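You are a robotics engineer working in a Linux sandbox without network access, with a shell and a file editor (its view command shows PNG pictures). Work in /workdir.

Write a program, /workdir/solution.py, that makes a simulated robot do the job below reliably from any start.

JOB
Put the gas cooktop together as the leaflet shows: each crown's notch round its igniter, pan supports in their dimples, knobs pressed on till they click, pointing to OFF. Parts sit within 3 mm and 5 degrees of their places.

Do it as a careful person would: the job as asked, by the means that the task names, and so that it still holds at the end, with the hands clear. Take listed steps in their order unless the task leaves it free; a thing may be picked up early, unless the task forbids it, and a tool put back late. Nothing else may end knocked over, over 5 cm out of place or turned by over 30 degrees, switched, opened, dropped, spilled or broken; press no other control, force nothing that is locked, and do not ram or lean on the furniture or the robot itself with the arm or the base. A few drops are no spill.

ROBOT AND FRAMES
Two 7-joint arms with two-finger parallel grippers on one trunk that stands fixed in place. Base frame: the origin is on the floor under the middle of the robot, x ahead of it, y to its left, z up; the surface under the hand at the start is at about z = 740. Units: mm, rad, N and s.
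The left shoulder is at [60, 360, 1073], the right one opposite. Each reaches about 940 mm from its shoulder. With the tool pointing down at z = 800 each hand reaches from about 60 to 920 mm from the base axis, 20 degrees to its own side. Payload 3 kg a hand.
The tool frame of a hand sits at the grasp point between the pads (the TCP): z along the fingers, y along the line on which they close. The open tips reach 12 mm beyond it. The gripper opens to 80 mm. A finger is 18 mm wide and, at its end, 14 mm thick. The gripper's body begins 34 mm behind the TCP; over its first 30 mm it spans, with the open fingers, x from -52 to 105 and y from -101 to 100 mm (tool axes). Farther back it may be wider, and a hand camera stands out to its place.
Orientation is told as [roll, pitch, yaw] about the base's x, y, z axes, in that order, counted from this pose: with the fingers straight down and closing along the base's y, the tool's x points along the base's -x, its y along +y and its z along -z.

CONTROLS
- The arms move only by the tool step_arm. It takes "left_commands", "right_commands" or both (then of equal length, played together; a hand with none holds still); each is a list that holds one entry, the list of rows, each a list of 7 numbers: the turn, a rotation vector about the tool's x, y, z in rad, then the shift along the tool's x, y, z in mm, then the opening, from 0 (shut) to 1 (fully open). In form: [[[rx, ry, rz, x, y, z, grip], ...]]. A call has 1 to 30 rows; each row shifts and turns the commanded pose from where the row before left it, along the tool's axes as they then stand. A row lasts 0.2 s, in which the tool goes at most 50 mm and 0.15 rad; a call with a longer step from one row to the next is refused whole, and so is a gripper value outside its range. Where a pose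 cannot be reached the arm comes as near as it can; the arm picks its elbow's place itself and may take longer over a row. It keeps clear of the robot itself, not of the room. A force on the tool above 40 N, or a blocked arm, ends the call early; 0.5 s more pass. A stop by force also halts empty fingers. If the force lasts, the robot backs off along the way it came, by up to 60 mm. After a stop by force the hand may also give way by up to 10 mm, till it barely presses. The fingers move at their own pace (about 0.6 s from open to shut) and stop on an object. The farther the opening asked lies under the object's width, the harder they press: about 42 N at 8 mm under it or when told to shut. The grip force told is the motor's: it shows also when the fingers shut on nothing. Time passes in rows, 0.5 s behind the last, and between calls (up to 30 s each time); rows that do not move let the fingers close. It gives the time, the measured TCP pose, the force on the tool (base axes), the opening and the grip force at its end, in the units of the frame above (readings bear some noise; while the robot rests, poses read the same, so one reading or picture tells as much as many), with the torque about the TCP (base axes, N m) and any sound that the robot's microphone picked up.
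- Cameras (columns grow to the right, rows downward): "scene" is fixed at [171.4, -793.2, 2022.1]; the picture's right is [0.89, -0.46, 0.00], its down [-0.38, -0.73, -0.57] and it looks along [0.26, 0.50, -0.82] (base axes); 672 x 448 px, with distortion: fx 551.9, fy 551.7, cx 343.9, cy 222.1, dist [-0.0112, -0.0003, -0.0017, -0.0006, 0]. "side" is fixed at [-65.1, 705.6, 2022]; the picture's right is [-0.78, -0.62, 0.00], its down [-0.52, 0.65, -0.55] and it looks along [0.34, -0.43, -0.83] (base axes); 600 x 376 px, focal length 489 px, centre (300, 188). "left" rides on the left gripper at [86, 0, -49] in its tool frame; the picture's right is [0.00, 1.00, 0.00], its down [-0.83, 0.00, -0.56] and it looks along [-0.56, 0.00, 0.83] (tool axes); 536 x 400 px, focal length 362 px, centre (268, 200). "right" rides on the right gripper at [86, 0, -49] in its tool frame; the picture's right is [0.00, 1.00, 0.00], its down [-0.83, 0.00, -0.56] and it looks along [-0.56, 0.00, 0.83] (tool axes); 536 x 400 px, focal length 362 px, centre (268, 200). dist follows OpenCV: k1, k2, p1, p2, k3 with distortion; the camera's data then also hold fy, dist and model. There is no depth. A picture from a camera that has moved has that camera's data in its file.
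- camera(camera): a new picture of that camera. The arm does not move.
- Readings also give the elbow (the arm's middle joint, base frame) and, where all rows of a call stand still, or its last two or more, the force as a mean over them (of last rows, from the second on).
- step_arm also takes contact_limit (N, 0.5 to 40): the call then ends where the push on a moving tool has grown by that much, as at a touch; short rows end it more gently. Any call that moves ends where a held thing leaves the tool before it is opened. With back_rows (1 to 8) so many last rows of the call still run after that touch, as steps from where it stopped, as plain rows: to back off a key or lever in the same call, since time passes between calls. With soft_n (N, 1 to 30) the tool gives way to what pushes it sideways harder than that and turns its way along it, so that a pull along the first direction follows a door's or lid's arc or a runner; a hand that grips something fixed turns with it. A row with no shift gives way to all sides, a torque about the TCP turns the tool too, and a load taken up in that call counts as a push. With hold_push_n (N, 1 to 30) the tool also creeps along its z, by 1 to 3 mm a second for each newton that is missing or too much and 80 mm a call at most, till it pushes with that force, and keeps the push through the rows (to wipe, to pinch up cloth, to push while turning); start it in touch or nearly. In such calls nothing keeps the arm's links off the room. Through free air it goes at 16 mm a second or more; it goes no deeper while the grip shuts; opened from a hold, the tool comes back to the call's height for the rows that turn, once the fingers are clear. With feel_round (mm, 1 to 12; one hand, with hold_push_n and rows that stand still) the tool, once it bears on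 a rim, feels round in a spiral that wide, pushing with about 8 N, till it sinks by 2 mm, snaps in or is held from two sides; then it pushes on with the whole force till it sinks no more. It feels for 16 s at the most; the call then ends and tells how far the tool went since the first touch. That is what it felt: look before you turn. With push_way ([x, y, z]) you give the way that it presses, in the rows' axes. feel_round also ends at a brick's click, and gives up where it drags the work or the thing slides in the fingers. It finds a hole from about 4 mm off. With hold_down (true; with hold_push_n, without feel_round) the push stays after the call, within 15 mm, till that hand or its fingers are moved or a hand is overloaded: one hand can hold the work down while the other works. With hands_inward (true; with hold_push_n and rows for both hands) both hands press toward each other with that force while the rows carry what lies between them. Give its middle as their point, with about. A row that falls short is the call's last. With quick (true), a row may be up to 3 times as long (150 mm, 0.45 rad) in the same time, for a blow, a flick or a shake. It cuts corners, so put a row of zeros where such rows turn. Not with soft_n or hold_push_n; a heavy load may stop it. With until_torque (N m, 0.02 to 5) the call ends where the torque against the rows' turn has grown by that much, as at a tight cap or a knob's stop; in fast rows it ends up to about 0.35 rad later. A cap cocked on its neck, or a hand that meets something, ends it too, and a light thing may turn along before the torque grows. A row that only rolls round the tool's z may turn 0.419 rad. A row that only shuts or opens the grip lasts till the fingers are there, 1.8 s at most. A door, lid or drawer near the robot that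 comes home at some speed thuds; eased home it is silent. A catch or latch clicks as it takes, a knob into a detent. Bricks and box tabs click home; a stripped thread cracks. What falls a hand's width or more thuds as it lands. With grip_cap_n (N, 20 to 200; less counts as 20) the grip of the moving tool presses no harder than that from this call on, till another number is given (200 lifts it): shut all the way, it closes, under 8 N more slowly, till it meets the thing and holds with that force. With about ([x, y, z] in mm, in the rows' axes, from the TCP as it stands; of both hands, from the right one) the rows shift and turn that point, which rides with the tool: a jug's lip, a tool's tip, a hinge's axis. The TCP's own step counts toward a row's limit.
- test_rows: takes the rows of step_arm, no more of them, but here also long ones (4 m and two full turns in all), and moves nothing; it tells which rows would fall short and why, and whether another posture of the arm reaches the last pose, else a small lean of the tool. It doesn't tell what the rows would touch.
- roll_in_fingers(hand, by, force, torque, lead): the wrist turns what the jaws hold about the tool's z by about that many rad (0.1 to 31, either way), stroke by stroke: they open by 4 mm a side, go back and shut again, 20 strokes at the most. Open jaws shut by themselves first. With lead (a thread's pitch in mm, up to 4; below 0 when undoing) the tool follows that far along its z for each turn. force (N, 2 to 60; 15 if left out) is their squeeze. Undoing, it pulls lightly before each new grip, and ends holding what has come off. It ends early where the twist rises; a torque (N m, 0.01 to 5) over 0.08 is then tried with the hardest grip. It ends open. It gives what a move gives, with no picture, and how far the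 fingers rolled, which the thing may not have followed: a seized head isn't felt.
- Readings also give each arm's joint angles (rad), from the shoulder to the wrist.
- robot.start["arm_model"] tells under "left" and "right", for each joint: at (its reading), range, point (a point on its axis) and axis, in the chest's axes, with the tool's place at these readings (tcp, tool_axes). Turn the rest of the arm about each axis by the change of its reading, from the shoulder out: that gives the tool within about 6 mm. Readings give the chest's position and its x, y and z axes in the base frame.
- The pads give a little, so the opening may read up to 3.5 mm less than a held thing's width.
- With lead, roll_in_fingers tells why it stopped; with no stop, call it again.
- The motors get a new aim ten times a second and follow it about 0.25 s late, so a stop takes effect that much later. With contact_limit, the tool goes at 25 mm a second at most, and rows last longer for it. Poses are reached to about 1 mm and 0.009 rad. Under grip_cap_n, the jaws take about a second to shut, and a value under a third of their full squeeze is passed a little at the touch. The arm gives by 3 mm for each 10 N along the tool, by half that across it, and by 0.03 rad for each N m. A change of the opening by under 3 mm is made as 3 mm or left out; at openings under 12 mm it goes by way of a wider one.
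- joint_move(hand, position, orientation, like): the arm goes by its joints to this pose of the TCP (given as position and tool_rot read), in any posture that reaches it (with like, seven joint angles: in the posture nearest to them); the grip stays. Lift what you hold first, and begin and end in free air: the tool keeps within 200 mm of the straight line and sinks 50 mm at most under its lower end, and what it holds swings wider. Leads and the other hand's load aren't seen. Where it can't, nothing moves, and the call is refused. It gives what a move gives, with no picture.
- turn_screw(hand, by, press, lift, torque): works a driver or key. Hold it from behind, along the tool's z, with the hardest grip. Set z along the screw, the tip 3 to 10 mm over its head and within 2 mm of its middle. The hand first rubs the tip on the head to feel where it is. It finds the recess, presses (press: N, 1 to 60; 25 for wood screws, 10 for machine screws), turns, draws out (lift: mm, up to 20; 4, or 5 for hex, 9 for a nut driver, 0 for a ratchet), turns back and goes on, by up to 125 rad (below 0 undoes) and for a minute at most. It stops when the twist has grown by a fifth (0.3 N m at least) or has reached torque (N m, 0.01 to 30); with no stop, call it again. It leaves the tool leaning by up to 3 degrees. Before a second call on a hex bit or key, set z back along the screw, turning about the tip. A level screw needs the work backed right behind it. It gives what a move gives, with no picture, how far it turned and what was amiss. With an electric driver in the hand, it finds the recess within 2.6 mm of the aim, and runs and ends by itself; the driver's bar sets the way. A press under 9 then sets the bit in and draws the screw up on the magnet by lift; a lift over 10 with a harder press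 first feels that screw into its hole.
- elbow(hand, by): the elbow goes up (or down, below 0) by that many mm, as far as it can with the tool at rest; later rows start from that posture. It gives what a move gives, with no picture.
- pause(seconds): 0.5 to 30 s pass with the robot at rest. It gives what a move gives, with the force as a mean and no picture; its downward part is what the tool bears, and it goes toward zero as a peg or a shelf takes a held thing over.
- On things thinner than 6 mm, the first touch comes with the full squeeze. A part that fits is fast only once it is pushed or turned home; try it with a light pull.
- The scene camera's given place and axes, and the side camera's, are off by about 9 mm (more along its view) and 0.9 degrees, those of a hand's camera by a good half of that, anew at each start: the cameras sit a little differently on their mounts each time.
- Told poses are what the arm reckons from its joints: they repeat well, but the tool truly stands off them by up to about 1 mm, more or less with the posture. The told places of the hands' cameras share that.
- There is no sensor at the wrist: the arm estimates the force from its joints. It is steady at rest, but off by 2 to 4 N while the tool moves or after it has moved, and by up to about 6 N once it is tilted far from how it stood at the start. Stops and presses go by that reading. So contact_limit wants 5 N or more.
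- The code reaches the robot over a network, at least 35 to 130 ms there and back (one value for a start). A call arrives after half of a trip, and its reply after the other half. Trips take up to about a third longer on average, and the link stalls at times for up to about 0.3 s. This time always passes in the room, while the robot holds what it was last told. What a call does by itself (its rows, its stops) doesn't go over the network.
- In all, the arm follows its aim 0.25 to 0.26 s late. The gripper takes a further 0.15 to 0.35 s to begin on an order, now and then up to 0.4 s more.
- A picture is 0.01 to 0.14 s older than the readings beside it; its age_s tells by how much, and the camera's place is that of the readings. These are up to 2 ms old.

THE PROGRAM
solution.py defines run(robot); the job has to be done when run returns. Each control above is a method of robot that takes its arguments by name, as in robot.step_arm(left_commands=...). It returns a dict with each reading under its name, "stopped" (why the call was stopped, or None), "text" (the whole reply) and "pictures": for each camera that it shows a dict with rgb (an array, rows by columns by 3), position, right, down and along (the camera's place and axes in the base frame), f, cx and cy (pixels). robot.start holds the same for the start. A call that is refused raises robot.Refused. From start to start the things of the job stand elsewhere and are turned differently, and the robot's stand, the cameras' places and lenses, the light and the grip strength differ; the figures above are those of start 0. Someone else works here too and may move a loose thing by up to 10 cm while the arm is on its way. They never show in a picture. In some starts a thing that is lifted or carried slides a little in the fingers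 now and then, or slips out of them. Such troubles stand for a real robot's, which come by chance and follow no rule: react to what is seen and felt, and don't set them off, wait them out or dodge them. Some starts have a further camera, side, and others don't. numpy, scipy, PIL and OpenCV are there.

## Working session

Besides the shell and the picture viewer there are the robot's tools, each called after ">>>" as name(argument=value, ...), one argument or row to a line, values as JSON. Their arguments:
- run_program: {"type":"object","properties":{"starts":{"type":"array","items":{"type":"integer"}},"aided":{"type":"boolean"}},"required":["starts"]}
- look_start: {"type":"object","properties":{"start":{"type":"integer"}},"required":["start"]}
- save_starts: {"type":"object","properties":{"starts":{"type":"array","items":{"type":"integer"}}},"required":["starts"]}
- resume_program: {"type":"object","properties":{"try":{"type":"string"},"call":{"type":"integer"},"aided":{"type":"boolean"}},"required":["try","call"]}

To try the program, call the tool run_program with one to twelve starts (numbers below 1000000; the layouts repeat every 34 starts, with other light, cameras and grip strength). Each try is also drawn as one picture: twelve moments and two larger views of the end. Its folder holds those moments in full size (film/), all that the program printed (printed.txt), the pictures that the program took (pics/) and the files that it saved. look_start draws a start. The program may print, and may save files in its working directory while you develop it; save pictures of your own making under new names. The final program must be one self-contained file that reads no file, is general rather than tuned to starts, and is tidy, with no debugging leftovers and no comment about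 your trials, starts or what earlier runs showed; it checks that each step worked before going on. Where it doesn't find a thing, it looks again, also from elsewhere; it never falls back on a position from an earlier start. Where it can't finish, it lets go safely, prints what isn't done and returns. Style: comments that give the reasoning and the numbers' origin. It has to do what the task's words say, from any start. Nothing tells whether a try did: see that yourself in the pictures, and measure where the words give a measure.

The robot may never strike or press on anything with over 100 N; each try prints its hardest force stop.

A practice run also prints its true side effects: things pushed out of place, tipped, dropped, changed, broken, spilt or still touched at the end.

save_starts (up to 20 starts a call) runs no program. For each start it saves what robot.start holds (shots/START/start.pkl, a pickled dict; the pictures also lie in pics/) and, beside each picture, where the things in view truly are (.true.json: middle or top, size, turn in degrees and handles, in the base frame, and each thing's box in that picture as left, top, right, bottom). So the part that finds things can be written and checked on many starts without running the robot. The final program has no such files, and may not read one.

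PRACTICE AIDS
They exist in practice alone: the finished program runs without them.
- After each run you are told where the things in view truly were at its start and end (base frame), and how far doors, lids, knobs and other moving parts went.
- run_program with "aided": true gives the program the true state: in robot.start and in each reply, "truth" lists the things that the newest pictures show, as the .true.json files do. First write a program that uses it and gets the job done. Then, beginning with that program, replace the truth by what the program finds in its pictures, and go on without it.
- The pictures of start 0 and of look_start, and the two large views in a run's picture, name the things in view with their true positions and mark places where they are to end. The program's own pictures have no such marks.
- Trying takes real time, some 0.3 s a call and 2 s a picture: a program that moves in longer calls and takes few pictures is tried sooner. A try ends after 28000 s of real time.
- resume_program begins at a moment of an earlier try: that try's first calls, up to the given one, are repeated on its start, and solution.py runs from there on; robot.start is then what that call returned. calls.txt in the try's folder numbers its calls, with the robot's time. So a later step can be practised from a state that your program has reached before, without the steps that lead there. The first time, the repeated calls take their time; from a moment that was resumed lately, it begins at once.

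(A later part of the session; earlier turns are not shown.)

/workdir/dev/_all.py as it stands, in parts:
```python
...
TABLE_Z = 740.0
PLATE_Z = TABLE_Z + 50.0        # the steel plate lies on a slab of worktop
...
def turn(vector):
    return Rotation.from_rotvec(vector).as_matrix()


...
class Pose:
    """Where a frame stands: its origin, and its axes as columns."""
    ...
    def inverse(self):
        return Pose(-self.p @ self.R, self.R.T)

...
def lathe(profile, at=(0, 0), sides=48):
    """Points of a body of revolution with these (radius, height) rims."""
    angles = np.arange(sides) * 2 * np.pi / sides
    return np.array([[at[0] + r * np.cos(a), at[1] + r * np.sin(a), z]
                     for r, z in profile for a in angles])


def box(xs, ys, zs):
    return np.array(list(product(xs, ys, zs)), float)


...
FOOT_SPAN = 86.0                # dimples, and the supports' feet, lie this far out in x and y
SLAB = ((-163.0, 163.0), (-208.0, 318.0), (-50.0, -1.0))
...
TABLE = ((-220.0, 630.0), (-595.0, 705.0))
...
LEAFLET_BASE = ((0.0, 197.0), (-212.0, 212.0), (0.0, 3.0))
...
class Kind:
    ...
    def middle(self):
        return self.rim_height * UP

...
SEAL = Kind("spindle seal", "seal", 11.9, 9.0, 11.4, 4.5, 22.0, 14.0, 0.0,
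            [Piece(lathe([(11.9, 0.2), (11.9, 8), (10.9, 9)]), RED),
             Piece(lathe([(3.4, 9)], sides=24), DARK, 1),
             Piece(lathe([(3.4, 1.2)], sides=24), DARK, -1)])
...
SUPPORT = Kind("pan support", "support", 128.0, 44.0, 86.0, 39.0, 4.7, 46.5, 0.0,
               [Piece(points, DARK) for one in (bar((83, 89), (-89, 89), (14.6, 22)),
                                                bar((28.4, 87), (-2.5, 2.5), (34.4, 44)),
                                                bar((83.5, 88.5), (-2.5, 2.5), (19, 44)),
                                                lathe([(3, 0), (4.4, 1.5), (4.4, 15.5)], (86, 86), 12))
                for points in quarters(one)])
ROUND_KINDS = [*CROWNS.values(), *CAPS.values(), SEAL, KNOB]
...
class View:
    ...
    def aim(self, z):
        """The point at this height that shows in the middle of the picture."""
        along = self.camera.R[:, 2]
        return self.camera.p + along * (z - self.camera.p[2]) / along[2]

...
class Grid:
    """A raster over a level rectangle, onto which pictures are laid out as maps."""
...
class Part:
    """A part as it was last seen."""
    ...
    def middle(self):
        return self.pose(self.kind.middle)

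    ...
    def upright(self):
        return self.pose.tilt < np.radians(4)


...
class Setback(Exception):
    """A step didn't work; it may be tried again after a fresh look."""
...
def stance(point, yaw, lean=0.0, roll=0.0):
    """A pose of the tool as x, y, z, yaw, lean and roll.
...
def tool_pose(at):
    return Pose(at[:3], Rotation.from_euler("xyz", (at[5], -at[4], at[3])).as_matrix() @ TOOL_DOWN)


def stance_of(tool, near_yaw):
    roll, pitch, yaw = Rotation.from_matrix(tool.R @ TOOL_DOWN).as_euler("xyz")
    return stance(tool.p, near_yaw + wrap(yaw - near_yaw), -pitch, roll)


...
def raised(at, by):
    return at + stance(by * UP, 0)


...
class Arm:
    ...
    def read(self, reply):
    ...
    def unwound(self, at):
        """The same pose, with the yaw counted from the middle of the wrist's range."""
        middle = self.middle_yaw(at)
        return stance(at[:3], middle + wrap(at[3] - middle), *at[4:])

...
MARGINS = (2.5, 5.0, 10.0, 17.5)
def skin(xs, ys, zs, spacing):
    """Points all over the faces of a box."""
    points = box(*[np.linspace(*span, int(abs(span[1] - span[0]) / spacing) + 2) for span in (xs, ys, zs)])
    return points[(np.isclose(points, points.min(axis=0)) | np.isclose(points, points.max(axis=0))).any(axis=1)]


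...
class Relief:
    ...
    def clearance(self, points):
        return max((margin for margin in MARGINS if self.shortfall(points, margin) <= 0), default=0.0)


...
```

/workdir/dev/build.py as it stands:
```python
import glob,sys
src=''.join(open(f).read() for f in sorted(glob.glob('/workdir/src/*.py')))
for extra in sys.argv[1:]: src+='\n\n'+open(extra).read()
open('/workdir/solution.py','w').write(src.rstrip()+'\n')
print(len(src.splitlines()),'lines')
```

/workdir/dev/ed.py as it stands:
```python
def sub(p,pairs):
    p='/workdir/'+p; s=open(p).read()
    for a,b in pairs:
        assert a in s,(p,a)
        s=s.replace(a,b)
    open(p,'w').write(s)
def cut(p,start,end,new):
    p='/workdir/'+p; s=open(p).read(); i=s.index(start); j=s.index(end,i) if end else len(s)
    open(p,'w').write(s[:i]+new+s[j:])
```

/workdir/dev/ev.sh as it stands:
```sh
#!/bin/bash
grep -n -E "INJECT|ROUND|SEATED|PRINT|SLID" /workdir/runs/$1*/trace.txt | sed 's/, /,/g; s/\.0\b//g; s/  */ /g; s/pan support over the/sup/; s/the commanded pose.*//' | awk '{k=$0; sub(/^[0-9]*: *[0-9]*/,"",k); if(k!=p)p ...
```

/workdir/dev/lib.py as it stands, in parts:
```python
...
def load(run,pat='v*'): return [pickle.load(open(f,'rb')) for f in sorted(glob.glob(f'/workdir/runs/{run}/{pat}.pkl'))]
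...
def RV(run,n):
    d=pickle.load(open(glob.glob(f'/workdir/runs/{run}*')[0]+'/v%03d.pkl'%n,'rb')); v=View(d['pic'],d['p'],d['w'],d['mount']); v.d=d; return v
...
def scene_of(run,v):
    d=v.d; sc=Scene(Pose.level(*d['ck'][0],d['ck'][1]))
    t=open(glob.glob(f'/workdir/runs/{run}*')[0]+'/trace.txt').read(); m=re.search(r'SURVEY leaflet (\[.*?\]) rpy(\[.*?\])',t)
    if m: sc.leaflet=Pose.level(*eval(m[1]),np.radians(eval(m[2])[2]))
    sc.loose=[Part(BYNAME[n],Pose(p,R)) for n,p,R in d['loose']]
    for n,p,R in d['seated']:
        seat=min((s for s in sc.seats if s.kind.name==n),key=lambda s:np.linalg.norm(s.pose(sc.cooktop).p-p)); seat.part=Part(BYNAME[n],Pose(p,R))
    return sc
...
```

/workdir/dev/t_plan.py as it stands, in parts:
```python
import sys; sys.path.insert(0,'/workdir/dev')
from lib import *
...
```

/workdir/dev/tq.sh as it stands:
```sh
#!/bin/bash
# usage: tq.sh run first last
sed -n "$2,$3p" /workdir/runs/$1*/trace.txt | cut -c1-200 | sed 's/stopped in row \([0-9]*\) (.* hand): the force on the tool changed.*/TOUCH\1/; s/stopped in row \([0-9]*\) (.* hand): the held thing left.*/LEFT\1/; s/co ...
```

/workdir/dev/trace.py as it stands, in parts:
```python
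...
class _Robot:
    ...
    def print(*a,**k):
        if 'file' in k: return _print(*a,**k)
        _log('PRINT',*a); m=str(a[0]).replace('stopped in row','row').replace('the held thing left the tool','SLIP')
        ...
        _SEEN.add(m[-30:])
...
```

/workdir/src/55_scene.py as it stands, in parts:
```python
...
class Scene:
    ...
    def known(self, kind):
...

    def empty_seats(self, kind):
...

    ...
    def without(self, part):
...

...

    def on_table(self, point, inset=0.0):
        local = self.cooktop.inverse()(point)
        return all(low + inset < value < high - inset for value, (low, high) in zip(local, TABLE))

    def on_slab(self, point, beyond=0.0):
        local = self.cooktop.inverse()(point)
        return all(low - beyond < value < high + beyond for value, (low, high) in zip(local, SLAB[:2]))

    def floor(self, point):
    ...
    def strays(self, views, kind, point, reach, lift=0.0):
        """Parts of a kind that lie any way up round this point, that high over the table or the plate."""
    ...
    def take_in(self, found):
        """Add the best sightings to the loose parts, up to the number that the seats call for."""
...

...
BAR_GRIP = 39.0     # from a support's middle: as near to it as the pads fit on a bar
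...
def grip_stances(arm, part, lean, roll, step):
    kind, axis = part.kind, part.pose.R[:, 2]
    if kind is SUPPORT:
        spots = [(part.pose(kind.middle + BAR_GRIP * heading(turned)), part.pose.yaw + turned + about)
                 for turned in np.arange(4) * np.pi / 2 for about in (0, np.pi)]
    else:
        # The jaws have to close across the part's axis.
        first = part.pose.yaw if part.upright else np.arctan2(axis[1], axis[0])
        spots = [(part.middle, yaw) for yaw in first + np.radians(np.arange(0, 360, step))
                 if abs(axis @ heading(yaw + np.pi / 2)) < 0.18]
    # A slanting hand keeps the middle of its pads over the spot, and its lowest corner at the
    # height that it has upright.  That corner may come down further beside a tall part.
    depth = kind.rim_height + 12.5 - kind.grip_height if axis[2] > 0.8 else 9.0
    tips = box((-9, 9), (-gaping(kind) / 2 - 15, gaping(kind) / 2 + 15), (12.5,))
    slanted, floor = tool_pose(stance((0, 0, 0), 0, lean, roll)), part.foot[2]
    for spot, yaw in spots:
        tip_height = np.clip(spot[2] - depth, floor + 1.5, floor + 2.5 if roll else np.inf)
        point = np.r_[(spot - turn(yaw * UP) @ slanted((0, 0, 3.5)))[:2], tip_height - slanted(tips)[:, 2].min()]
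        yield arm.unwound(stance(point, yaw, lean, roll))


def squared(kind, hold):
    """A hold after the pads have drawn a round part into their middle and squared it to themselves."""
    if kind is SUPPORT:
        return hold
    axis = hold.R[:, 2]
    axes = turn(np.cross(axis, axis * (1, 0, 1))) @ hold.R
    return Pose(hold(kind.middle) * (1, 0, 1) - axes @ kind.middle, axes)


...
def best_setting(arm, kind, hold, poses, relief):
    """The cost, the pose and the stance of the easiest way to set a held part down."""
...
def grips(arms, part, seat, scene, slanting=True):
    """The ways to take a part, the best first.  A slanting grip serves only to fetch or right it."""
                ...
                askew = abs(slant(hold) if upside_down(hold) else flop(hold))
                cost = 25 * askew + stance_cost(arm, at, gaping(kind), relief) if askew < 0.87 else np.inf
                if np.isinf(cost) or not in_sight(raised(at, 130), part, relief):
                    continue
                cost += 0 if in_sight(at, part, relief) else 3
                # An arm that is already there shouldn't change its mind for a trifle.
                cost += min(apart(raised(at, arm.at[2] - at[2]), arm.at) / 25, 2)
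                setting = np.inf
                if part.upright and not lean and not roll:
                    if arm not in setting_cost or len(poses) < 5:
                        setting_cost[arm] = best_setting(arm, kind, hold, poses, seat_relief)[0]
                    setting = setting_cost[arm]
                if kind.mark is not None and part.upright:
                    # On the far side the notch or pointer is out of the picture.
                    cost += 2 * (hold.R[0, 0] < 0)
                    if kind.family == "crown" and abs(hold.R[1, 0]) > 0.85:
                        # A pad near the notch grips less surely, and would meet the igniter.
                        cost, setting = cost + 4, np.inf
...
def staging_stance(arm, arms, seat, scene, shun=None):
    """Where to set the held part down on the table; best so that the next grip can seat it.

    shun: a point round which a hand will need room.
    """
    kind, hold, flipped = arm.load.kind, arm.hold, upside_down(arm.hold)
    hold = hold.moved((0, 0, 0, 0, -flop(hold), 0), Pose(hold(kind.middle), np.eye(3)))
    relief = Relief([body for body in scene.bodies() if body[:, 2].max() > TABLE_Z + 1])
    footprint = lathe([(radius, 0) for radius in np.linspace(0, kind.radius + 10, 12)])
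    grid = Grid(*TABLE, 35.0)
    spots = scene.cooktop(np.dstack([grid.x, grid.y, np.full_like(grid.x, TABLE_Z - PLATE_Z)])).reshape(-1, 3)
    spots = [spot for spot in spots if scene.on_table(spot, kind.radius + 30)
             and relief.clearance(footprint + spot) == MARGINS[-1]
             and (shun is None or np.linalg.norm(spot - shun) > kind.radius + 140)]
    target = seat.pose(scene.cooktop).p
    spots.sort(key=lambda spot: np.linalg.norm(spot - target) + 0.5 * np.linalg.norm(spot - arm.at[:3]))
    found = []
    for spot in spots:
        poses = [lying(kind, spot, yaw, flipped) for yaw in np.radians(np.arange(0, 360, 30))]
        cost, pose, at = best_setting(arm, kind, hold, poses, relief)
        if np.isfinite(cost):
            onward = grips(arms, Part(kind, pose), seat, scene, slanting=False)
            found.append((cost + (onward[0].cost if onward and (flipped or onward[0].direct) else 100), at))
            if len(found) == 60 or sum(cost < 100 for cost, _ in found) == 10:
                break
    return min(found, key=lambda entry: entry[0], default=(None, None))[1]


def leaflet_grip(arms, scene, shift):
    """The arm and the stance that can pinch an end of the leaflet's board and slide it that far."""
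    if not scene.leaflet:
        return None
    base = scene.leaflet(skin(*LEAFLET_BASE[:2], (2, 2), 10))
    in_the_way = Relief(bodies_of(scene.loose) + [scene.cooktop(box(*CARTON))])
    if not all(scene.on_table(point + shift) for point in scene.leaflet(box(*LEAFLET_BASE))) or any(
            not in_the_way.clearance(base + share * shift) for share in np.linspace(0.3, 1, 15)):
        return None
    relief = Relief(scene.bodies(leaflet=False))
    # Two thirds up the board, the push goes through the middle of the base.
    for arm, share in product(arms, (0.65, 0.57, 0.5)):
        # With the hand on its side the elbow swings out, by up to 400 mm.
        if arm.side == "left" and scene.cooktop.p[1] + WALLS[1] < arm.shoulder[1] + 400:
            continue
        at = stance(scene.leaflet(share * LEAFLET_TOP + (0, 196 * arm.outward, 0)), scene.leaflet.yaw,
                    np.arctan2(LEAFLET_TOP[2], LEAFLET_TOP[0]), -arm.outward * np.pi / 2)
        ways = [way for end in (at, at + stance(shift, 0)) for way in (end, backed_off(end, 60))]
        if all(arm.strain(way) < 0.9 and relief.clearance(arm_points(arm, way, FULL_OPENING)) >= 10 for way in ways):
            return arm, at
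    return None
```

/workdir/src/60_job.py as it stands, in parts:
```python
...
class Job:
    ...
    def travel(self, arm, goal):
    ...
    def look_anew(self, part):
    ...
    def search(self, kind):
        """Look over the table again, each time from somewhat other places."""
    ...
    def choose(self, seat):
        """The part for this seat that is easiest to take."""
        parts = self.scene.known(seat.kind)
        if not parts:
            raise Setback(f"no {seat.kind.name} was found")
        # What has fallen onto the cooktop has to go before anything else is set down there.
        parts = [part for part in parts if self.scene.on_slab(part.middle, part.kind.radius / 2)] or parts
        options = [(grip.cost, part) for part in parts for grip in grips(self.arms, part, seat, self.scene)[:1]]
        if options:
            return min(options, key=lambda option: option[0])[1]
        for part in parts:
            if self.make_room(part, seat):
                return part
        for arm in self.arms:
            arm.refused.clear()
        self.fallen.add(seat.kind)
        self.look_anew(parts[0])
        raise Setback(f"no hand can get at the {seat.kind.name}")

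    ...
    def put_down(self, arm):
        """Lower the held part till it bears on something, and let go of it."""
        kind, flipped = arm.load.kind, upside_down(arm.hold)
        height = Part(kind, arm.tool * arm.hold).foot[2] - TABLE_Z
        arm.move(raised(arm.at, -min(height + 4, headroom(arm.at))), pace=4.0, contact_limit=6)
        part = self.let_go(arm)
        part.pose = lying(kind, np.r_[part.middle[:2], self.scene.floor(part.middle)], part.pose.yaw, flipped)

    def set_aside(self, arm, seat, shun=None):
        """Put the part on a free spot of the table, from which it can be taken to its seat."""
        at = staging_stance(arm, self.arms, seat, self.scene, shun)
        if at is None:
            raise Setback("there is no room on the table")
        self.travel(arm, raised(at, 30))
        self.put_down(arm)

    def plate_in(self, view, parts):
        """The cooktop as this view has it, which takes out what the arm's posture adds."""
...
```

```bash
cd /workdir && cat > dev/slips.py <<'E'
import glob,re,numpy as np,sys
rows=[]
for f in sorted(glob.glob('/workdir/runs/0[1-9]*/trace.txt')):
    L=open(f).read().split('\n'); took=None
    for i,l in enumerate(L):
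        m=re.search(r'TOOK (.*?) (left|right) c\S+ (\[.*?\])',l)
        if m: took=np.array(eval(m[3]))
        if 'PRINT' in l and 'held thing left' in l and took is not None:
            r=next((x for x in L[i:i+30] if 'ROUND' in x),None)
            if not r: continue
            m=re.search(r'ROUND ([a-z ]+) (\[.*?\]) ',r); p=np.array(eval(m[2]))
            try: tr=eval(r[r.rindex(' [(')+1:]) if not r.endswith('[]') else []
            except Exception: tr=[]
            tr=[t for t in tr if len(t)==2]
            t=min(tr,key=lambda t:np.hypot(*(np.array(t[0][:2])-p[:2])),default=None)
            rows.append((m[1],f[14:26],int(np.hypot(*(p-took)[:2])),int(p[2]),t and (int(np.hypot(*(np.array(t[0][:2])-p[:2]))),int(t[0][2]),int(t[1]))))
for k in sorted(set(r[0] for r in rows)):
    print(k,len([r for r in rows if r[0]==k]),' '.join('d%d,z%d:%s'%(r[2],r[3],r[4] and '%d/%d/%d'%r[4]) for r in rows if r[0]==k))
E
python dev/slips.py; dev/tq.sh 030_start137 287 303; dev/tq.sh 030_start141 346 393 | grep -v "fit plate_in"
```

```text
knob 7 d218,z846:58/753/0 d271,z851:25/753/0 d7,z842:18/753/0 d87,z843:38/753/0 d0,z844:3/753/0 d7,z846:11/753/0 d46,z935:80/753/180
large cap 3 d187,z845:39/746/0 d0,z843:1/746/0 d94,z784:21/746/0
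large crown 9 d106,z837:52/751/0 d16,z836:None d3,z835:20/751/0 d31,z836:None d3,z824:4/751/180 d1,z825:20/751/0 d14,z837:29/751/0 d88,z837:44/751/0 d1,z846:3/751/0
pan support 5 d0,z866:37/762/0 d0,z860:35/762/0 d127,z866:50/786/12 d0,z864:40/762/0 d46,z873:9/762/0
small cap 11 d1,z843:5/746/0 d407,z847:51/796/0 d8,z843:52/746/180 d382,z1040:211/816/0 d0,z844:1/746/0 d0,z843:2/746/0 d330,z844:33/796/0 d0,z817:2/746/0 d104,z880:28/746/180 d63,z866:35/746/180 d618,z830:7/746/0
small crown 5 d0,z823:2/751/0 d13,z847:43/751/0 d47,z838:21/751/0 d0,z822:6/751/0 d136,z836:114/751/0
spindle seal 9 d411,z815:14/744/0 d233,z790:None d110,z836:39/744/0 d110,z839:None d294,z814:36/744/0 d219,z838:40/744/0 d137,z841:37/744/0 d0,z818:34/745/180 d8,z1029:240/794/0
 363 ROUND pan support [379,-373,873] [([521.1,364.1,801],16,0.63),([396.3,-358,772.6],5,0.73)] [([521,359,786],16),([397,-358,755],5)]
 372 #255 take r 8 [434.7,-357.3,853.4] [-0.2,0.3,1.7] f [-0.5,-0.4,0] w 79.7 e [135,-359,1391] 
 373 #256 take r 2 [434.6,-357.3,853.5] [-0.2,0.3,1.7] f [-0.3,-0.3,0.3] w 20.2 e [135,-359,1391] 
 373 LOOK v055 watch
 373 fit refit m0.92 n763 d [-0.4,0,-1.2] rpy[0.2,0,0] -> [399.3,-358.2,732.5] 1.6
 375 #258 close_on r 3 [434.6,-357.3,853.5] [0.1,-0.1,1.7] f [-0.4,-0.5,-0.2] w 20.2 e [134,-359,1391] 
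 379 #259 close_on r 17 {'cl': 8} [435.4,-357.2,782.7] [0.1,0,1.3] f [-0.5,-1.4,0.7] w 20.2 e [216,-365,1360] 
 379 LOOK v056 close_on
 379 fit refit m0.91 n492 d [0.2,0.1,0.2] rpy[0,-0.2,0] -> [399.5,-358.1,732.7] 1.6
 380 #261 clasp r 2 [435.3,-357.2,782.8] [0.1,0,1.4] f [-0.5,-1.5,0.7] w 4.9 e [216,-365,1360] 
 380 TOOK pan support over the large burner right c16 [434.7,-357.1,782.3] [1.6,0,0] STAGE
 380 PRINT pan support over the large burner: there is no room on the table
 382 #262 empty_hands r 3 [435.3,-357.2,782.8] [0.1,0,1.4] f [-0.6,-1.7,0.9] w 4.9 e [216,-365,1360] 
 382 PRINT pan support over the large burner: there is no room on the table
 383 #263 empty_hands r 3 [435.3,-357.2,782.8] [0.1,0,1.4] f [-0.5,-1.4,0.9] w 4.9 e [216,-365,1360] 
 383 PRINT pan support over the large burner: there is no room on the table
 384 #264 empty_hands r 3 [435.3,-357.2,782.7] [0.1,0,1.4] f [-0.8,-1.4,0.9] w 4.9 e [216,-365,1360] 
 462 #296 take l 8 [339.5,524.6,1060.1] [-0.1,0,-0.2] f [1.7,1,1.1] w 80.1 e [-94,344,1361] 
 463 #297 ELBOW r 0 [340.5,-600,1059.8] [0,0.1,0] f [0.8,-0.3,0.4] w 69.5 e [-48,-347,1381] by 62 [-0.4,-0.6,-0.3,2.6,-0.2,1.1,-0.5] 
 466 #299 take r 10 [403.1,-437.4,857] [-0.1,-0.1,14.5] f [1.7,0.5,0.9] w 69.5 e [110,-377,1395] 
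 468 #300 take r 2 [403.1,-437.4,856.9] [-0.1,-0.1,14.5] f [1.7,0.5,1] w 20.9 e [110,-377,1395] 
 468 LOOK v063 watch
 468 fit refit m0.70 n971 d [-0.6,0.1,0] rpy[0,0,0] -> [440.3,-428.1,740] 14.4
 472 #303 take r 18 [431.1,-391,856.1] [0.1,0.1,-75.6] f [0.1,0.1,0.4] w 20.9 e [129,-365,1392] 
 473 #304 take r 2 [431,-390.9,856.2] [0.1,0.1,-75.6] f [0.1,0.2,0.4] w 20.9 e [129,-365,1392] 
 473 LOOK v064 watch
 473 fit refit m0.78 n976 d [0.2,0.3,0] rpy[0,0,0] -> [440.5,-427.8,740] 14.4
 474 #306 close_on r 3 [430.4,-390.2,856.4] [0.1,0.1,-75.6] f [0.8,-0.1,0.1] w 20.9 e [129,-364,1392] 
 478 #307 close_on r 16 {'cl': 8} [431,-390.1,786.7] [-0.4,-0.1,-75.6] f [-0.1,-0.8,0.5] w 20.9 e [209,-377,1363] 
 478 LOOK v065 close_on
 478 fit refit m0.78 n538 d [0.1,0.1,0] rpy[0,0,0] -> [440.6,-427.7,740] 14.4
 480 #309 clasp r 2 [431,-390.1,786.8] [-0.3,-0.1,-75.6] f [-0.1,-0.8,0.5] w 4.8 e [209,-377,1363] 
 480 TOOK pan support over the large burner right c5.8 [430.7,-390.1,786.5] [-75.6,0,0] direct
 485 #311 line_up r 22 [289.8,-49,873.7] [-0.4,0.1,34.6] f [1.1,-0.8,-3.4] w 4.8 e [55,-280,1390] 
 490 #312 line_up r 21 [503.4,121.4,858.6] [-0.4,-0.3,89.7] f [0.3,-0.2,-3.9] w 4.8 e [315,-268,1255] 
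 490 LOOK v066 line_up
 490 fit check_hold m0.68 n473 d [0.2,1,-0.3] rpy[1.1,0,-0.1] -> [503.8,161.3,811.6] 179.7
 490 hold [-39.7,0,47.2] part [503.8,161.3,811.6] rpy[-1.2,0,179.7] []
 491 #314 line_up r 3 [505.1,121,852.9] [-0.3,0.8,90.1] f [0,0.7,-4.3] w 4.8 e [319,-266,1249] 
 491 LOOK v067 line_up
 491 fit check_hold m0.72 n476 d [0,0.3,0] rpy[0.3,0,0] -> [505.1,160.2,805.1] -179.8
 491 hold [-40,0,47.2] part [505.1,160.2,805.1] rpy[-0.4,0,-179.8] []
 493 #316 line_up r 3 [504.6,122.1,852.5] [-0.3,1.2,90.1] f [0.7,0.6,-3.9] w 4.8 e [318,-264,1248] 
 495 #317 put_home r 9 {'cl': 6} [504.7,121.7,840.4] [-0.6,1,90.2] f [0.2,-0.8,-2.6] w 4.8 e [321,-262,1243] TOUCH7
 496 #318 let_go r 2 [504.8,121.8,840.4] [-0.2,1.3,90.2] f [0,-0.4,1.5] w 20.9 e [321,-262,1242] 
 498 #319 let_go r 6 [504.7,121.9,895.5] [-0.2,1.3,90.2] f [0.4,0.4,-0.2] w 20.9 e [306,-270,1269] 
 498 LOOK v068 inspect
 498 fit seen_home m0.55 n919 d [0.1,2.2,2.1] rpy[3,1,0.3] -> [504.8,162.8,792.2] -179.7
 499 #321 inspect r 3 [504.7,122.2,935.7] [-0.2,1.3,90.2] f [-0.2,-0.2,-1.5] w 20.9 e [293,-275,1285] 
 499 LOOK v069 inspect
 499 fit seen_home m0.78 n913 d [1,1.4,4.9] rpy[3.2,-0.4,0.2] -> [505.8,162.2,794.9] -179.7
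 501 #323 ELBOW r 0 [504.8,122.2,935.6] [-0.2,1.3,90.2] f [-0.1,0.6,-0.1] w 20.9 e [205,-197,1316] by 57 [0.8,0.5,0,1.8,0,0.9,-0.7] 
 506 #325 views_round r 19 [339,-599.7,1061.3] [-0.1,-0.1,-0.2] f [-0.4,-0.8,0.3] w 20.9 e [-86,-400,1362] 
 508 #327 views_round l 11 [430.5,138.9,1030.2] [-0.1,14.6,-24.1] f [1.5,1.6,1.5] w 80.1 e [81,331,1398] 
 509 #328 views_round l 2 [430.6,139.3,1030.3] [-0.1,14.5,-24.1] f [1.6,1.8,1.5] w 80.1 e [81,331,1398] 
 509 LOOK v070 views_round
 511 #331 views_round l 5 [529.9,205,1018.3] [0.1,26.4,-24.2] f [1.2,1.7,-0.5] w 80.1 e [191,324,1370] 
 512 #332 views_round l 2 [529.8,204.8,1018.4] [0.1,26.3,-24.2] f [1,1.7,-0.4] w 80.1 e [191,324,1370] 
 512 LOOK v071 views_round
 512 ROUND pan support [505,161,832] [([549.5,369.5,802.9],16,0.51),([505.9,159.6,832.3],3,0.52)] [([546,366,787],17),([506,161,817],3)]
 512 PRINT pan support over the large burner: the pan support doesn't sit right
```

```bash
cd /workdir && python - <<'E'
import sys; sys.path.insert(0,'/workdir/dev')
from ed import *
sub('src/55_scene.py',[
('''    if kind is SUPPORT:
        spots = [(part.pose(kind.middle + BAR_GRIP''','''    if kind is SUPPORT and not part.upright:
        # A propped support is taken like a level one, by a hand that is tilted along with it.
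        level = Pose.level(*part.pose.p, part.pose.yaw)
        for at in grip_stances(arm, Part(kind, level), lean, roll, step):
            yield arm.unwound(stance_of(part.pose * level.inverse() * tool_pose(at), 0.0))
        return
    if kind is SUPPORT:
        spots = [(part.pose(kind.middle + BAR_GRIP'''),
('''    # height that it has upright.  That corner may come down further beside a tall part.
    depth = kind.rim_height + 12.5 - kind.grip_height if axis[2] > 0.8 else 9.0
''','''    # height that it has upright.  On a part that has toppled, the pads reach just past the middle.
    depth = kind.rim_height + 12.5 - kind.grip_height if axis[2] > 0.8 else 5 + 6 * abs(lean)
'''),
('''    """A hold after the pads have drawn a round part into their middle and squared it to themselves."""
    if kind is SUPPORT:
        return hold
    axis = hold.R[:, 2]
    axes = turn(np.cross(axis, axis * (1, 0, 1))) @ hold.R
    return Pose(hold(kind.middle) * (1, 0, 1) - axes @ kind.middle, axes)
''','''    """A hold after the pads have drawn the part into their middle and squared it to themselves."""
    axis = hold.R[:, 2]
    axes = turn(np.cross(axis, axis * (1, 0, 1))) @ hold.R
    return Pose(hold(kind.middle) * (1, 0, 1) - axes @ kind.middle, axes)
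'''),
('''                if part.upright and not lean and not roll:
''','''                if (part.upright or kind is SUPPORT) and not lean and not roll:
'''),
('''    footprint = lathe([(radius, 0) for radius in np.linspace(0, kind.radius + 10, 12)])
    grid = Grid(*TABLE, 35.0)
    spots = scene.cooktop(np.dstack([grid.x, grid.y, np.full_like(grid.x, TABLE_Z - PLATE_Z)])).reshape(-1, 3)
    spots = [spot for spot in spots if scene.on_table(spot, kind.radius + 30)
             and relief.clearance(footprint + spot) == MARGINS[-1]
             and (shun is None or np.linalg.norm(spot - shun) > kind.radius + 140)]
''','''    # A round part needs room for the fingers beside it.
    half = FOOT_SPAN + 3 if kind is SUPPORT else kind.radius + 15
    footprint = skin((-half, half), (-half, half), (0, 0), 8)
    grid = Grid(*TABLE, 25.0)
    spots = scene.cooktop(np.dstack([grid.x, grid.y, np.full_like(grid.x, TABLE_Z - PLATE_Z)])).reshape(-1, 3)
    spots = [spot for spot in spots if shun is None or np.linalg.norm(spot - shun) > kind.radius + 140]
'''),
('''        cost, pose, at = best_setting(arm, kind, hold, poses, relief)
        if np.isfinite(cost):
''','''        poses = [pose for pose in poses if scene.on_table(pose(footprint), 15) and relief.clearance(pose(footprint)) >= 10]
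        cost, pose, at = best_setting(arm, kind, hold, poses, relief) if poses else (np.inf, None, None)
        if np.isfinite(cost):
'''),
('''    def on_table(self, point, inset=0.0):
        local = self.cooktop.inverse()(point)
        return all(low + inset < value < high - inset for value, (low, high) in zip(local, TABLE))

    def on_slab(self, point, beyond=0.0):
        local = self.cooktop.inverse()(point)
        return all(low - beyond < value < high + beyond for value, (low, high) in zip(local, SLAB[:2]))
''','''    def within(self, spans, points, inset):
        local, (low, high) = self.cooktop.inverse()(points)[..., :2], np.transpose(spans)
        return bool(((low + inset < local) & (local < high - inset)).all())

    def on_table(self, points, inset=0.0):
        return self.within(TABLE, points, inset)

    def on_slab(self, point, beyond=0.0):
        return self.within(SLAB[:2], point, -beyond)
'''),
('''    if not all(scene.on_table(point + shift) for point in scene.leaflet(box(*LEAFLET_BASE))) or any(
            not in_the_way.clearance(base + share * shift) for share in np.linspace(0.3, 1, 15)):
        return None
''','''    way = np.vstack([base + share * shift for share in np.linspace(0.3, 1, 15)])
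    if not scene.on_table(way) or not in_the_way.clearance(way):
        return None
'''),
])
sub('src/60_job.py',[
('''self.scene.on_slab(part.middle, part.kind.radius / 2)] or parts''','''self.scene.on_slab(part.middle, 0 if part.upright else part.kind.radius)] or parts'''),
('''        if at is None:
            raise Setback("there is no room on the table")
        self.travel(arm, raised(at, 30))
        self.put_down(arm)
''','''        if at is None:
            self.look_anew(self.put_down(arm))
            raise Setback("there is no room on the table")
        self.travel(arm, raised(at, 30))
        self.put_down(arm)
'''),
('''part.pose.yaw, flipped)
''','''part.pose.yaw, flipped)
        return part
'''),
])
E
cat > /tmp/t1.py <<'E'
import sys; sys.path.insert(0,'/workdir/dev')
from t_plan import *
def mk():
    arms=[Arm(Rb,'right'),Arm(Rb,'left')]
    for a in arms: a.at=stance((330,480*a.outward,900),0)
    return arms
def last(run,pat):
    n=0
    for l in open(glob.glob(f'/workdir/runs/{run}*')[0]+'/trace.txt'):
        m=re.search(r'LOOK v(\d+)',l)
        if m: n=int(m[1])
        if pat in l: return n
for run,pat,kind,off in (('030_start136','no hand can',SEAL,-2),('030_start138','no hand can',SEAL,-2),('030_start137','no room',SUPPORT,-1),('030_start141','doesn\'t sit',SUPPORT,-6),('029_start134','fell short',SUPPORT,1)):
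    n=last(run,pat)+off
    for k in (n,n+3):
        try: sc=scene_of(run,RV(run,k))
        except Exception: continue
        if sc.known(kind): break
    seat=sc.empty_seats(kind)[0]
    if kind is SEAL and not sc.known(kind):
        vs=[RV(run,n-1),RV(run,n)]; sc.take_in(sc.strays(vs,kind,vs[1].aim(740),220))
    for p in sc.known(kind):
        arms=mk(); t=time.time(); g=grips(arms,p,seat,sc)
        print(run,p.middle,'tilt%.0f'%np.degrees(p.pose.tilt),p.pose.R[:,2]*100,g and (g[0].arm.side,round(g[0].cost),np.degrees(g[0].at[3:]),g[0].direct),'%.1fs'%(time.time()-t),end=' ')
        if g:
            a=g[0].arm; a.at=g[0].at; a.load=p; a.hold=squared(kind,tool_pose(a.at).inverse()*p.pose); t=time.time()
            print('stage',staging_stance(a,arms,seat,sc.without(p)),'%.1fs'%(time.time()-t),end='')
        print()
E
python /tmp/t1.py; grep -h "SEATED large crown" runs/030_start14[01]/trace.txt runs/030_start138/trace.txt
```

```text
030_start136 [ 479. -190.  799.] tilt84 [59. 80. 11.] [] 0.3s 
030_start138 [500.  21. 751.] tilt90 [-96.  28.  -0.] [] 0.4s 
030_start137 [521. 364. 801.] tilt16 [ 1. 27. 96.] ('left', 9, array([-91.,  16.,   0.]), np.True_) 0.1s stage [549. 395. 786.   0.   0.   0.] 1.4s
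030_start137 [ 396. -358.  773.] tilt5 [ -9.   0. 100.] ('right', 8, array([ 2.,  5., -0.]), np.True_) 0.1s stage [ 421. -355.  786.   -0.   -0.    0.] 2.3s
030_start141 [ 440. -428.  779.] tilt0 [ -0.   0. 100.] ('right', 8, array([14.,  0.,  0.]), np.True_) 0.1s stage [ 495. -355.  786.   -0.   -0.    0.] 2.0s
030_start141 [550. 370. 803.] tilt16 [19. 21. 96.] ('left', 13, array([ 47., -16.,  -0.]), np.True_) 0.1s stage [649. 395. 786.   0.  -0.   0.] 1.3s
029_start134 [473. 497. 801.] tilt11 [12. 16. 98.] ('left', 15, array([ 22., -10.,  -6.]), np.True_) 0.1s stage [569. 540. 786.   1.   0.   0.] 1.3s
029_start134 [ 424. -292.  779.] tilt0 [  0.  -0. 100.] ('left', 8, array([-96.,   0.,   0.]), np.True_) 0.1s stage [ 410. -241.  786.   -2.    0.    0.] 2.5s
  190 SEATED large crown [([405.0, 160.0, 804.0], -90.0, 0, [793.0, 815.0])]
  190 SEATED large crown [([505.0, 161.0, 804.0], -90.0, 0, [793.0, 815.0])]
  108 SEATED large crown [([406.0, 460.0, 804.0], -90.0, 0, [793.0, 815.0])]
```

```bash
cd /workdir && python - <<'E'
import sys; sys.path.insert(0,'/workdir/dev')
from ed import *
sub('src/55_scene.py',[('''On a part that has toppled, the pads reach just past the middle.
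    depth = kind.rim_height + 12.5 - kind.grip_height if axis[2] > 0.8 else 5 + 6 * abs(lean)
''','''That corner may come down further beside a tall part.
    depth = kind.rim_height + 12.5 - kind.grip_height if axis[2] > 0.8 else 9.0
''')])
import glob,pickle,numpy as np
from collections import Counter
fin=Counter()
for r in sorted(glob.glob('runs/02[35679]*')+glob.glob('runs/030*')):
    last={}; out=[]
    for f in sorted(glob.glob(r+'/v*.pkl')):
        d=pickle.load(open(f,'rb'))
        for t in d['truth'] or []:
            if ('crown' in t['name'] and t['centre'][2]==804):
                k=t['name'][:5]; y=t['yaw']
                if k in last and abs(y-last[k])>=2 or k not in last and abs(y+90)>=2: out.append('%s %s->%d at v%s %s %s'%(k,last.get(k),y,f[-7:-4],d['who'],d['load']))
                last[k]=y
    for y in last.values(): fin[int(y)]+=1
    if out: print(r[5:],out)
print(sorted(fin.items()))
E
```

```text
023_start71 ['large None->-87 at v022 inspect None']
023_start90 ['large None->-88 at v022 inspect None']
030_start138 ['large -90.0->-92 at v036 views_round None']
030_start140 ['large -90.0->-87 at v047 views_round None']
030_start141 ['large -90.0->-85 at v043 views_round None']
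[(-92, 1), (-91, 10), (-90, 90), (-89, 17), (-88, 1), (-87, 2), (-85, 1)]
```

```bash
cd /workdir && cat > dev/inj_sup.py <<'E'
_LEFT.update({k:0 for k in ROUND_KINDS}); _LEFT[SUPPORT]=3; RATE=.8; _rnd.seed(_t.time())
E
python dev/build.py dev/trace.py dev/inject.py dev/inj_sup.py
```

```text
2043 lines
```

>>> run_program(
  starts=[137,141,144,145,146,147],
  aided=true,
)

```text
start 137: the program ran to its end; ended at 2994 s after 1746 calls; force stops 0; side effects: none; picture: runs/031_start137/film.png
truly, at the start (base frame, mm): large burner crown middle [647.0, 366.0, 751.0], turned 107.0 degrees; large burner cap middle [712.0, 493.0, 746.0], turned 80.0 degrees; pan support middle [490.0, 450.0, 762.0], turned -88.0 degrees; spindle seal middle [667.0, -519.0, 744.0], turned 164.0 degrees; small burner crown middle [707.0, -287.0, 751.0], turned -140.0 degrees; small burner cap middle [792.0, -351.0, 746.0], turned 173.0 degrees; pan support middle [442.0, -349.0, 762.0], turned 178.0 degrees; spindle seal middle [573.0, -300.0, 744.0], turned 50.0 degrees; cooktop knob middle [865.0, -341.0, 753.0], turned -7.0 degrees; cooktop knob middle [673.0, -375.0, 753.0], turned 4.0 degrees
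truly, at the end (base frame, mm): large burner crown middle [555.0, 160.0, 804.0], turned -91.0 degrees; large burner cap middle [555.0, 159.0, 816.0], turned 39.0 degrees; pan support middle [399.0, 263.0, 780.0], turned -72.0 degrees; spindle seal middle [610.0, -178.0, 794.0], turned -176.0 degrees; small burner crown middle [556.0, -35.0, 804.0], turned -89.0 degrees; small burner cap middle [555.0, -35.0, 816.0], turned -168.0 degrees; pan support middle [554.0, 160.0, 816.0], turned 90.0 degrees; spindle seal middle [500.0, -178.0, 794.0], turned -10.0 degrees; cooktop knob middle [500.0, -178.0, 805.0], turned -90.0 degrees; cooktop knob middle [610.0, -178.0, 805.0], turned -90.0 degrees
small crown: the small crown has been moved
pan support over the large burner: injected slip
pan support over the large burner: the pan support doesn't sit right
pan support over the large burner: the pan support doesn't go in
pan support over the large burner: the pan support has been moved
pan support over the small burner: no pan support was found
Not done: pan support over the large burner, pan support over the small burner
time 2994 real 2768 cpu 1017 calls 1746 pics 459

start 141: the program ran to its end; ended at 898 s after 532 calls; force stops 0; side effects: none; picture: runs/031_start141/film.png
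truly, at the start (base frame, mm): large burner crown middle [732.0, 391.0, 751.0], turned -45.0 degrees; large burner cap middle [628.0, 489.0, 746.0], turned -94.0 degrees; pan support middle [429.0, 471.0, 762.0], turned 62.0 degrees; spindle seal middle [700.0, -46.0, 744.0], turned 139.0 degrees; small burner crown middle [748.0, -366.0, 751.0], turned -27.0 degrees; small burner cap middle [642.0, -287.0, 746.0], turned 124.0 degrees; pan support middle [440.0, -428.0, 762.0], turned 14.0 degrees; spindle seal middle [650.0, -412.0, 744.0], turned -170.0 degrees; cooktop knob middle [935.0, -345.0, 753.0], turned 57.0 degrees; cooktop knob middle [845.0, -224.0, 753.0], turned 57.0 degrees; leaflet middle [855.0, 43.0, 873.0], turned -96.0 degrees
truly, at the end (base frame, mm): large burner crown middle [506.0, 160.0, 804.0], turned -90.0 degrees; large burner cap middle [506.0, 160.0, 816.0], turned -134.0 degrees; pan support middle [505.0, 159.0, 812.0], turned 90.0 degrees; small burner crown middle [505.0, -34.0, 804.0], turned -90.0 degrees; small burner cap middle [505.0, -35.0, 816.0], turned 65.0 degrees; pan support middle [504.0, -34.0, 812.0], turned 0.0 degrees; spindle seal middle [560.0, -178.0, 794.0], turned -71.0 degrees; cooktop knob middle [450.0, -178.0, 805.0], turned -90.0 degrees; cooktop knob middle [560.0, -178.0, 805.0], turned -90.0 degrees
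pan support over the large burner: injected slip
pan support over the large burner: the right arm finds no free way
pan support over the large burner: the pan support doesn't go in
The cooktop is put together.
time 898 real 917 cpu 209 calls 532 pics 122

start 144: the program ran to its end; ended at 806 s after 471 calls; force stops 0; side effects: none; picture: runs/031_start144/film.png
truly, at the start (base frame, mm): large burner crown middle [597.0, 364.0, 751.0], turned -147.0 degrees; large burner cap middle [718.0, 378.0, 746.0], turned 23.0 degrees; pan support middle [424.0, 462.0, 762.0], turned 99.0 degrees; spindle seal middle [885.0, -234.0, 744.0], turned -65.0 degrees; small burner crown middle [627.0, -355.0, 751.0], turned -144.0 degrees; small burner cap middle [487.0, -538.0, 746.0], turned 106.0 degrees; pan support middle [429.0, -367.0, 762.0], turned -170.0 degrees; spindle seal middle [720.0, -273.0, 744.0], turned 149.0 degrees; cooktop knob middle [753.0, -497.0, 753.0], turned 121.0 degrees; cooktop knob middle [812.0, -253.0, 753.0], turned -125.0 degrees; leaflet middle [829.0, 73.0, 873.0], turned -105.0 degrees
truly, at the end (base frame, mm): large burner crown middle [505.0, 160.0, 804.0], turned -89.0 degrees; large burner cap middle [506.0, 160.0, 816.0], turned 3.0 degrees; pan support middle [506.0, 161.0, 812.0], turned 180.0 degrees; spindle seal middle [450.0, -178.0, 794.0], turned 15.0 degrees; small burner crown middle [505.0, -34.0, 804.0], turned -90.0 degrees; small burner cap middle [505.0, -34.0, 816.0], turned 165.0 degrees; pan support middle [505.0, -35.0, 812.0], turned 180.0 degrees; spindle seal middle [560.0, -178.0, 794.0], turned -131.0 degrees; cooktop knob middle [450.0, -178.0, 805.0], turned -89.0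 degrees; cooktop knob middle [560.0, -178.0, 805.0], turned -89.0 degrees
pan support over the large burner: injected slip
pan support over the small burner: injected slip
pan support over the small burner SLIP
far knob SLIP
near knob SLIP
The cooktop is put together.
time 806 real 732 cpu 111 calls 471 pics 98

start 145: the program ran to its end; ended at 715 s after 460 calls; force stops 0; side effects: none; picture: runs/031_start145/film.png
truly, at the start (base frame, mm): large burner crown middle [725.0, 306.0, 751.0], turned -108.0 degrees; large burner cap middle [708.0, 419.0, 746.0], turned 106.0 degrees; pan support middle [485.0, 425.0, 762.0], turned -152.0 degrees; spindle seal middle [818.0, -270.0, 744.0], turned -162.0 degrees; small burner crown middle [854.0, -365.0, 751.0], turned -90.0 degrees; small burner cap middle [875.0, -490.0, 746.0], turned 6.0 degrees; pan support middle [510.0, -424.0, 762.0], turned -96.0 degrees; spindle seal middle [619.0, -589.0, 744.0], turned 144.0 degrees; cooktop knob middle [732.0, -441.0, 753.0], turned 180.0 degrees; cooktop knob middle [685.0, -353.0, 753.0], turned 159.0 degrees; leaflet middle [874.0, 4.0, 873.0], turned -102.0 degrees
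truly, at the end (base frame, mm): large burner crown middle [555.0, 110.0, 804.0], turned -90.0 degrees; large burner cap middle [555.0, 109.0, 816.0], turned 66.0 degrees; pan support middle [555.0, 110.0, 812.0], turned -90.0 degrees; spindle seal middle [610.0, -228.0, 794.0], turned -122.0 degrees; small burner crown middle [556.0, -85.0, 804.0], turned -90.0 degrees; small burner cap middle [555.0, -85.0, 816.0], turned 26.0 degrees; pan support middle [554.0, -85.0, 812.0], turned -90.0 degrees; spindle seal middle [500.0, -228.0, 794.0], turned -3.0 degrees; cooktop knob middle [610.0, -228.0, 805.0], turned -90.0 degrees; cooktop knob middle [500.0, -228.0, 805.0], turned -90.0 degrees
pan support over the large burner: injected slip
pan support over the small burner: injected slip
far seal SLIP
far knob SLIP
near knob: the knob doesn't sit right
The cooktop is put together.
time 714 real 671 cpu 92 calls 460 pics 97

start 146: the program ran to its end; ended at 526 s after 333 calls; force stops 0; side effects: none; picture: runs/031_start146/film.png
truly, at the start (base frame, mm): large burner crown middle [662.0, 314.0, 751.0], turned 174.0 degrees; large burner cap middle [680.0, 493.0, 746.0], turned 66.0 degrees; pan support middle [421.0, 536.0, 762.0], turned 169.0 degrees; spindle seal middle [651.0, -27.0, 744.0], turned -108.0 degrees; small burner crown middle [541.0, -264.0, 751.0], turned 108.0 degrees; small burner cap middle [666.0, -244.0, 746.0], turned 45.0 degrees; pan support middle [377.0, -392.0, 762.0], turned 96.0 degrees; spindle seal middle [547.0, -332.0, 744.0], turned 176.0 degrees; cooktop knob middle [516.0, -493.0, 753.0], turned 20.0 degrees; cooktop knob middle [762.0, -267.0, 753.0], turned 28.0 degrees; leaflet middle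 [801.0, 33.0, 873.0], turned -96.0 degrees
truly, at the end (base frame, mm): large burner crown middle [455.0, 210.0, 804.0], turned -89.0 degrees; large burner cap middle [455.0, 211.0, 816.0], turned 26.0 degrees; pan support middle [455.0, 210.0, 812.0], turned 90.0 degrees; small burner crown middle [456.0, 16.0, 804.0], turned -90.0 degrees; small burner cap middle [455.0, 16.0, 816.0], turned 5.0 degrees; pan support middle [456.0, 16.0, 812.0], turned -180.0 degrees; spindle seal middle [511.0, -128.0, 794.0], turned -120.0 degrees; cooktop knob middle [400.0, -128.0, 805.0], turned -91.0 degrees; cooktop knob middle [510.0, -128.0, 805.0], turned -90.0 degrees
far knob SLIP
near knob: the left arm was stopped: it fell short
The cooktop is put together.
time 526 real 504 cpu 53 calls 333 pics 72

start 147: the program ran to its end; ended at 728 s after 446 calls; force stops 1, the hardest at 46 N; side effects: none; picture: runs/031_start147/film.png
truly, at the start (base frame, mm): large burner crown middle [821.0, 325.0, 751.0], turned -160.0 degrees; large burner cap middle [661.0, 498.0, 746.0], turned 173.0 degrees; pan support middle [443.0, 468.0, 762.0], turned 88.0 degrees; spindle seal middle [688.0, -475.0, 744.0], turned 9.0 degrees; small burner crown middle [466.0, -270.0, 751.0], turned 26.0 degrees; small burner cap middle [808.0, -247.0, 746.0], turned -92.0 degrees; pan support middle [419.0, -429.0, 762.0], turned -100.0 degrees; spindle seal middle [612.0, -333.0, 744.0], turned -102.0 degrees; cooktop knob middle [605.0, -479.0, 753.0], turned 97.0 degrees; cooktop knob middle [903.0, -290.0, 753.0], turned 144.0 degrees; leaflet middle [784.0, 39.0, 873.0], turned -93.0 degrees
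truly, at the end (base frame, mm): large burner crown middle [505.0, 160.0, 804.0], turned -90.0 degrees; large burner cap middle [505.0, 160.0, 816.0], turned 132.0 degrees; pan support middle [505.0, 160.0, 812.0], turned -90.0 degrees; small burner crown middle [505.0, -35.0, 804.0], turned -89.0 degrees; small burner cap middle [505.0, -35.0, 816.0], turned -132.0 degrees; pan support middle [505.0, -35.0, 812.0], turned -180.0 degrees; spindle seal middle [450.0, -177.0, 794.0], turned -102.0 degrees; cooktop knob middle [560.0, -178.0, 805.0], turned -91.0 degrees; cooktop knob middle [450.0, -178.0, 805.0], turned -90.0 degrees
large crown SLIP
large crown SLIP
pan support over the large burner: injected slip
near knob SLIP
near knob: the knob has been moved
The cooktop is put together.
time 728 real 697 cpu 116 calls 446 pics 98
```

```bash
cd /workdir; dev/ev.sh 031_start137 230 | grep -A16 "INJECT pan" | head -24; echo; dev/ev.sh 031_start141 200 | grep -A14 "INJECT pan" | head -20; echo; grep -n -i "above 40\|force on the tool rose\|backed\|overload" runs/031_start147/trace.txt | cut -c1-300; grep -n "stopped in" runs/031_start147/trace.txt | grep -v "changed\|left the tool" | cut -c1-300
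```

```text
189: 224 INJECT pan support [546.6,374.2,864.2] [1,-0.1,0]
192: 228 PRINT sup large burner: injected slip
200: 236 ROUND pan support [570,343,865] [([442.3,-349.1,779],0,0.86),([514.5,362.5,801.2],16,0.65)] [([515,358,786],16),([442,-349,762],0)]
212: 261 INJECT pan support [458,298.6,865.5] [-75.4,13.7,0]
215: 265 PRINT sup large burner: injected slip
224: 275 ROUND pan support [443,283,866] [([442.3,-349.1,779],0,0.86),([444.3,321.9,802.3],17,0.67)] [([446,317,787],17),([442,-349,762],0)]
236: 299 INJECT pan support [463.7,286,865.5] [-47.6,10.8,0.2]
239: 303 PRINT sup large burner: injected slip
247: 311 ROUND pan support [460,272,865] [([442.3,-349.1,779],0,0.86)] [([472,259,795],18),([442,-349,762],0)]
329: 426 ROUND pan support [555,159,831] [([554.9,158.2,835.4],3,0.8),([468.9,259.2,818.8],6,0.49)] [([470,257,799],9),([554,159,819],3)]
330: 426 PRINT sup large burner: the pan support doesn't sit right
349: 474 PRINT sup large burner: the pan support doesn't go in
365: 499 ROUND pan support [469,259,819] [([736.4,392.9,779],0,0.8)] [([450,250,791],18),([737,393,762],0)]
366: 499 PRINT sup large burner: the pan support has been moved
381: 550 ROUND pan support [455,245,829] [([736.4,392.9,779],0,0.8)] [([450,250,791],18),([737,393,762],0)]
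417: 643 SEATED sup large burner [([557,160,816],-1,2,[790,842])]
436: 684 PRINT sup small burner: no pan support was found
587: 1002 ROUND pan support [422,268,829] [] [([425,260,782],18),([557,160,816],2)]
598: 1043 PRINT sup small burner: no pan support was found
744: 1334 SEATED far seal [([610,-178,794],-176,0,[790,799])]
770: 1362 SEATED near seal [([500,-178,794],-10,0,[790,799])]
799: 1402 SEATED far knob [([610,-178,805],-90,0,[792,818])]
843: 1469 SEATED near knob [([500,-178,805],-90,0,[792,818])]

171: 200 INJECT pan support [469,428.3,863.8] [48.2,-0.2,-0.2]
174: 204 PRINT sup large burner: injected slip
182: 212 ROUND pan support [515,434,864] [([440.7,-428.1,779],0,0.99),([468.1,399.4,800.9],15,0.48)] [([465,397,786],16),([440,-428,762],0)]
194: 234 INJECT pan support [457.3,237.5,871.4] [16.8,-6.9,0.1]
197: 238 PRINT sup large burner: injected slip
205: 245 ROUND pan support [489,260,872] [([440.7,-428.1,779],0,0.99)] [([496,275,800],21),([440,-428,762],0)]
239: 332 INJECT pan support [333.3,-257.2,873.4] [-32.8,-0,0]
242: 336 PRINT sup large burner: injected slip
252: 346 ROUND pan support [334,-256,874] [([345.6,-275.8,794],19,0.69)] [([496,275,800],21),([350,-273,778],19)]
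276: 406 ROUND pan support [494,280,817] [([345.6,-275.8,794],19,0.69)] [([496,275,800],21),([350,-273,778],19)]
282: 434 PRINT sup large burner: the right arm finds no free way
323: 516 PRINT sup large burner: the pan support doesn't go in
352: 581 ROUND pan support [505,326,806] [([536.7,-355.8,779],0,0.69),([505.1,323.9,800.2],16,0.5)] [([505,319,787],17),([537,-356,762],0)]
380: 619 SEATED sup large burner [([505,159,812],90,0,[790,834])]
410: 648 SEATED sup small burner [([504,-34,812],0,0,[790,834])]
440: 695 SEATED far seal [([560,-178,794],-71,0,[790,799])]
478: 754 SEATED near seal [([450,-178,794],-162,0,[790,799])]
521: 816 SEATED far knob [([560,-178,805],-90,0,[792,818])]
563: 875 SEATED near knob [([450,-178,805],-90,0,[792,818])]
585: 898 PRINT The cooktop is put together.

404:  550  #334 put_home r 10 {'hold_push_n': 6, 'feel_round': 4} [450.2, -177.3, 803.3] [0.1, -0.1, 59.7] f [0.2, -0.4, 2.1] w 22.4 e [206.0, -294.0, 1358.0]  stopped in row 10 (right hand): it sank and bears again, or is held from two sides; the commanded pose is now the measured one
520:  701  #422 put_home r 18 {'contact_limit': 30} [449.9, -177.4, 812.7] [0.1, 0.8, 100.5] f [0.4, -0.3, 1.6] w 33.3 e [202.0, -306.0, 1362.0] snap stopped in row 15 (right hand): the force on the tool passed its limit at 46 N (the readings are from after the stop); the command
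```

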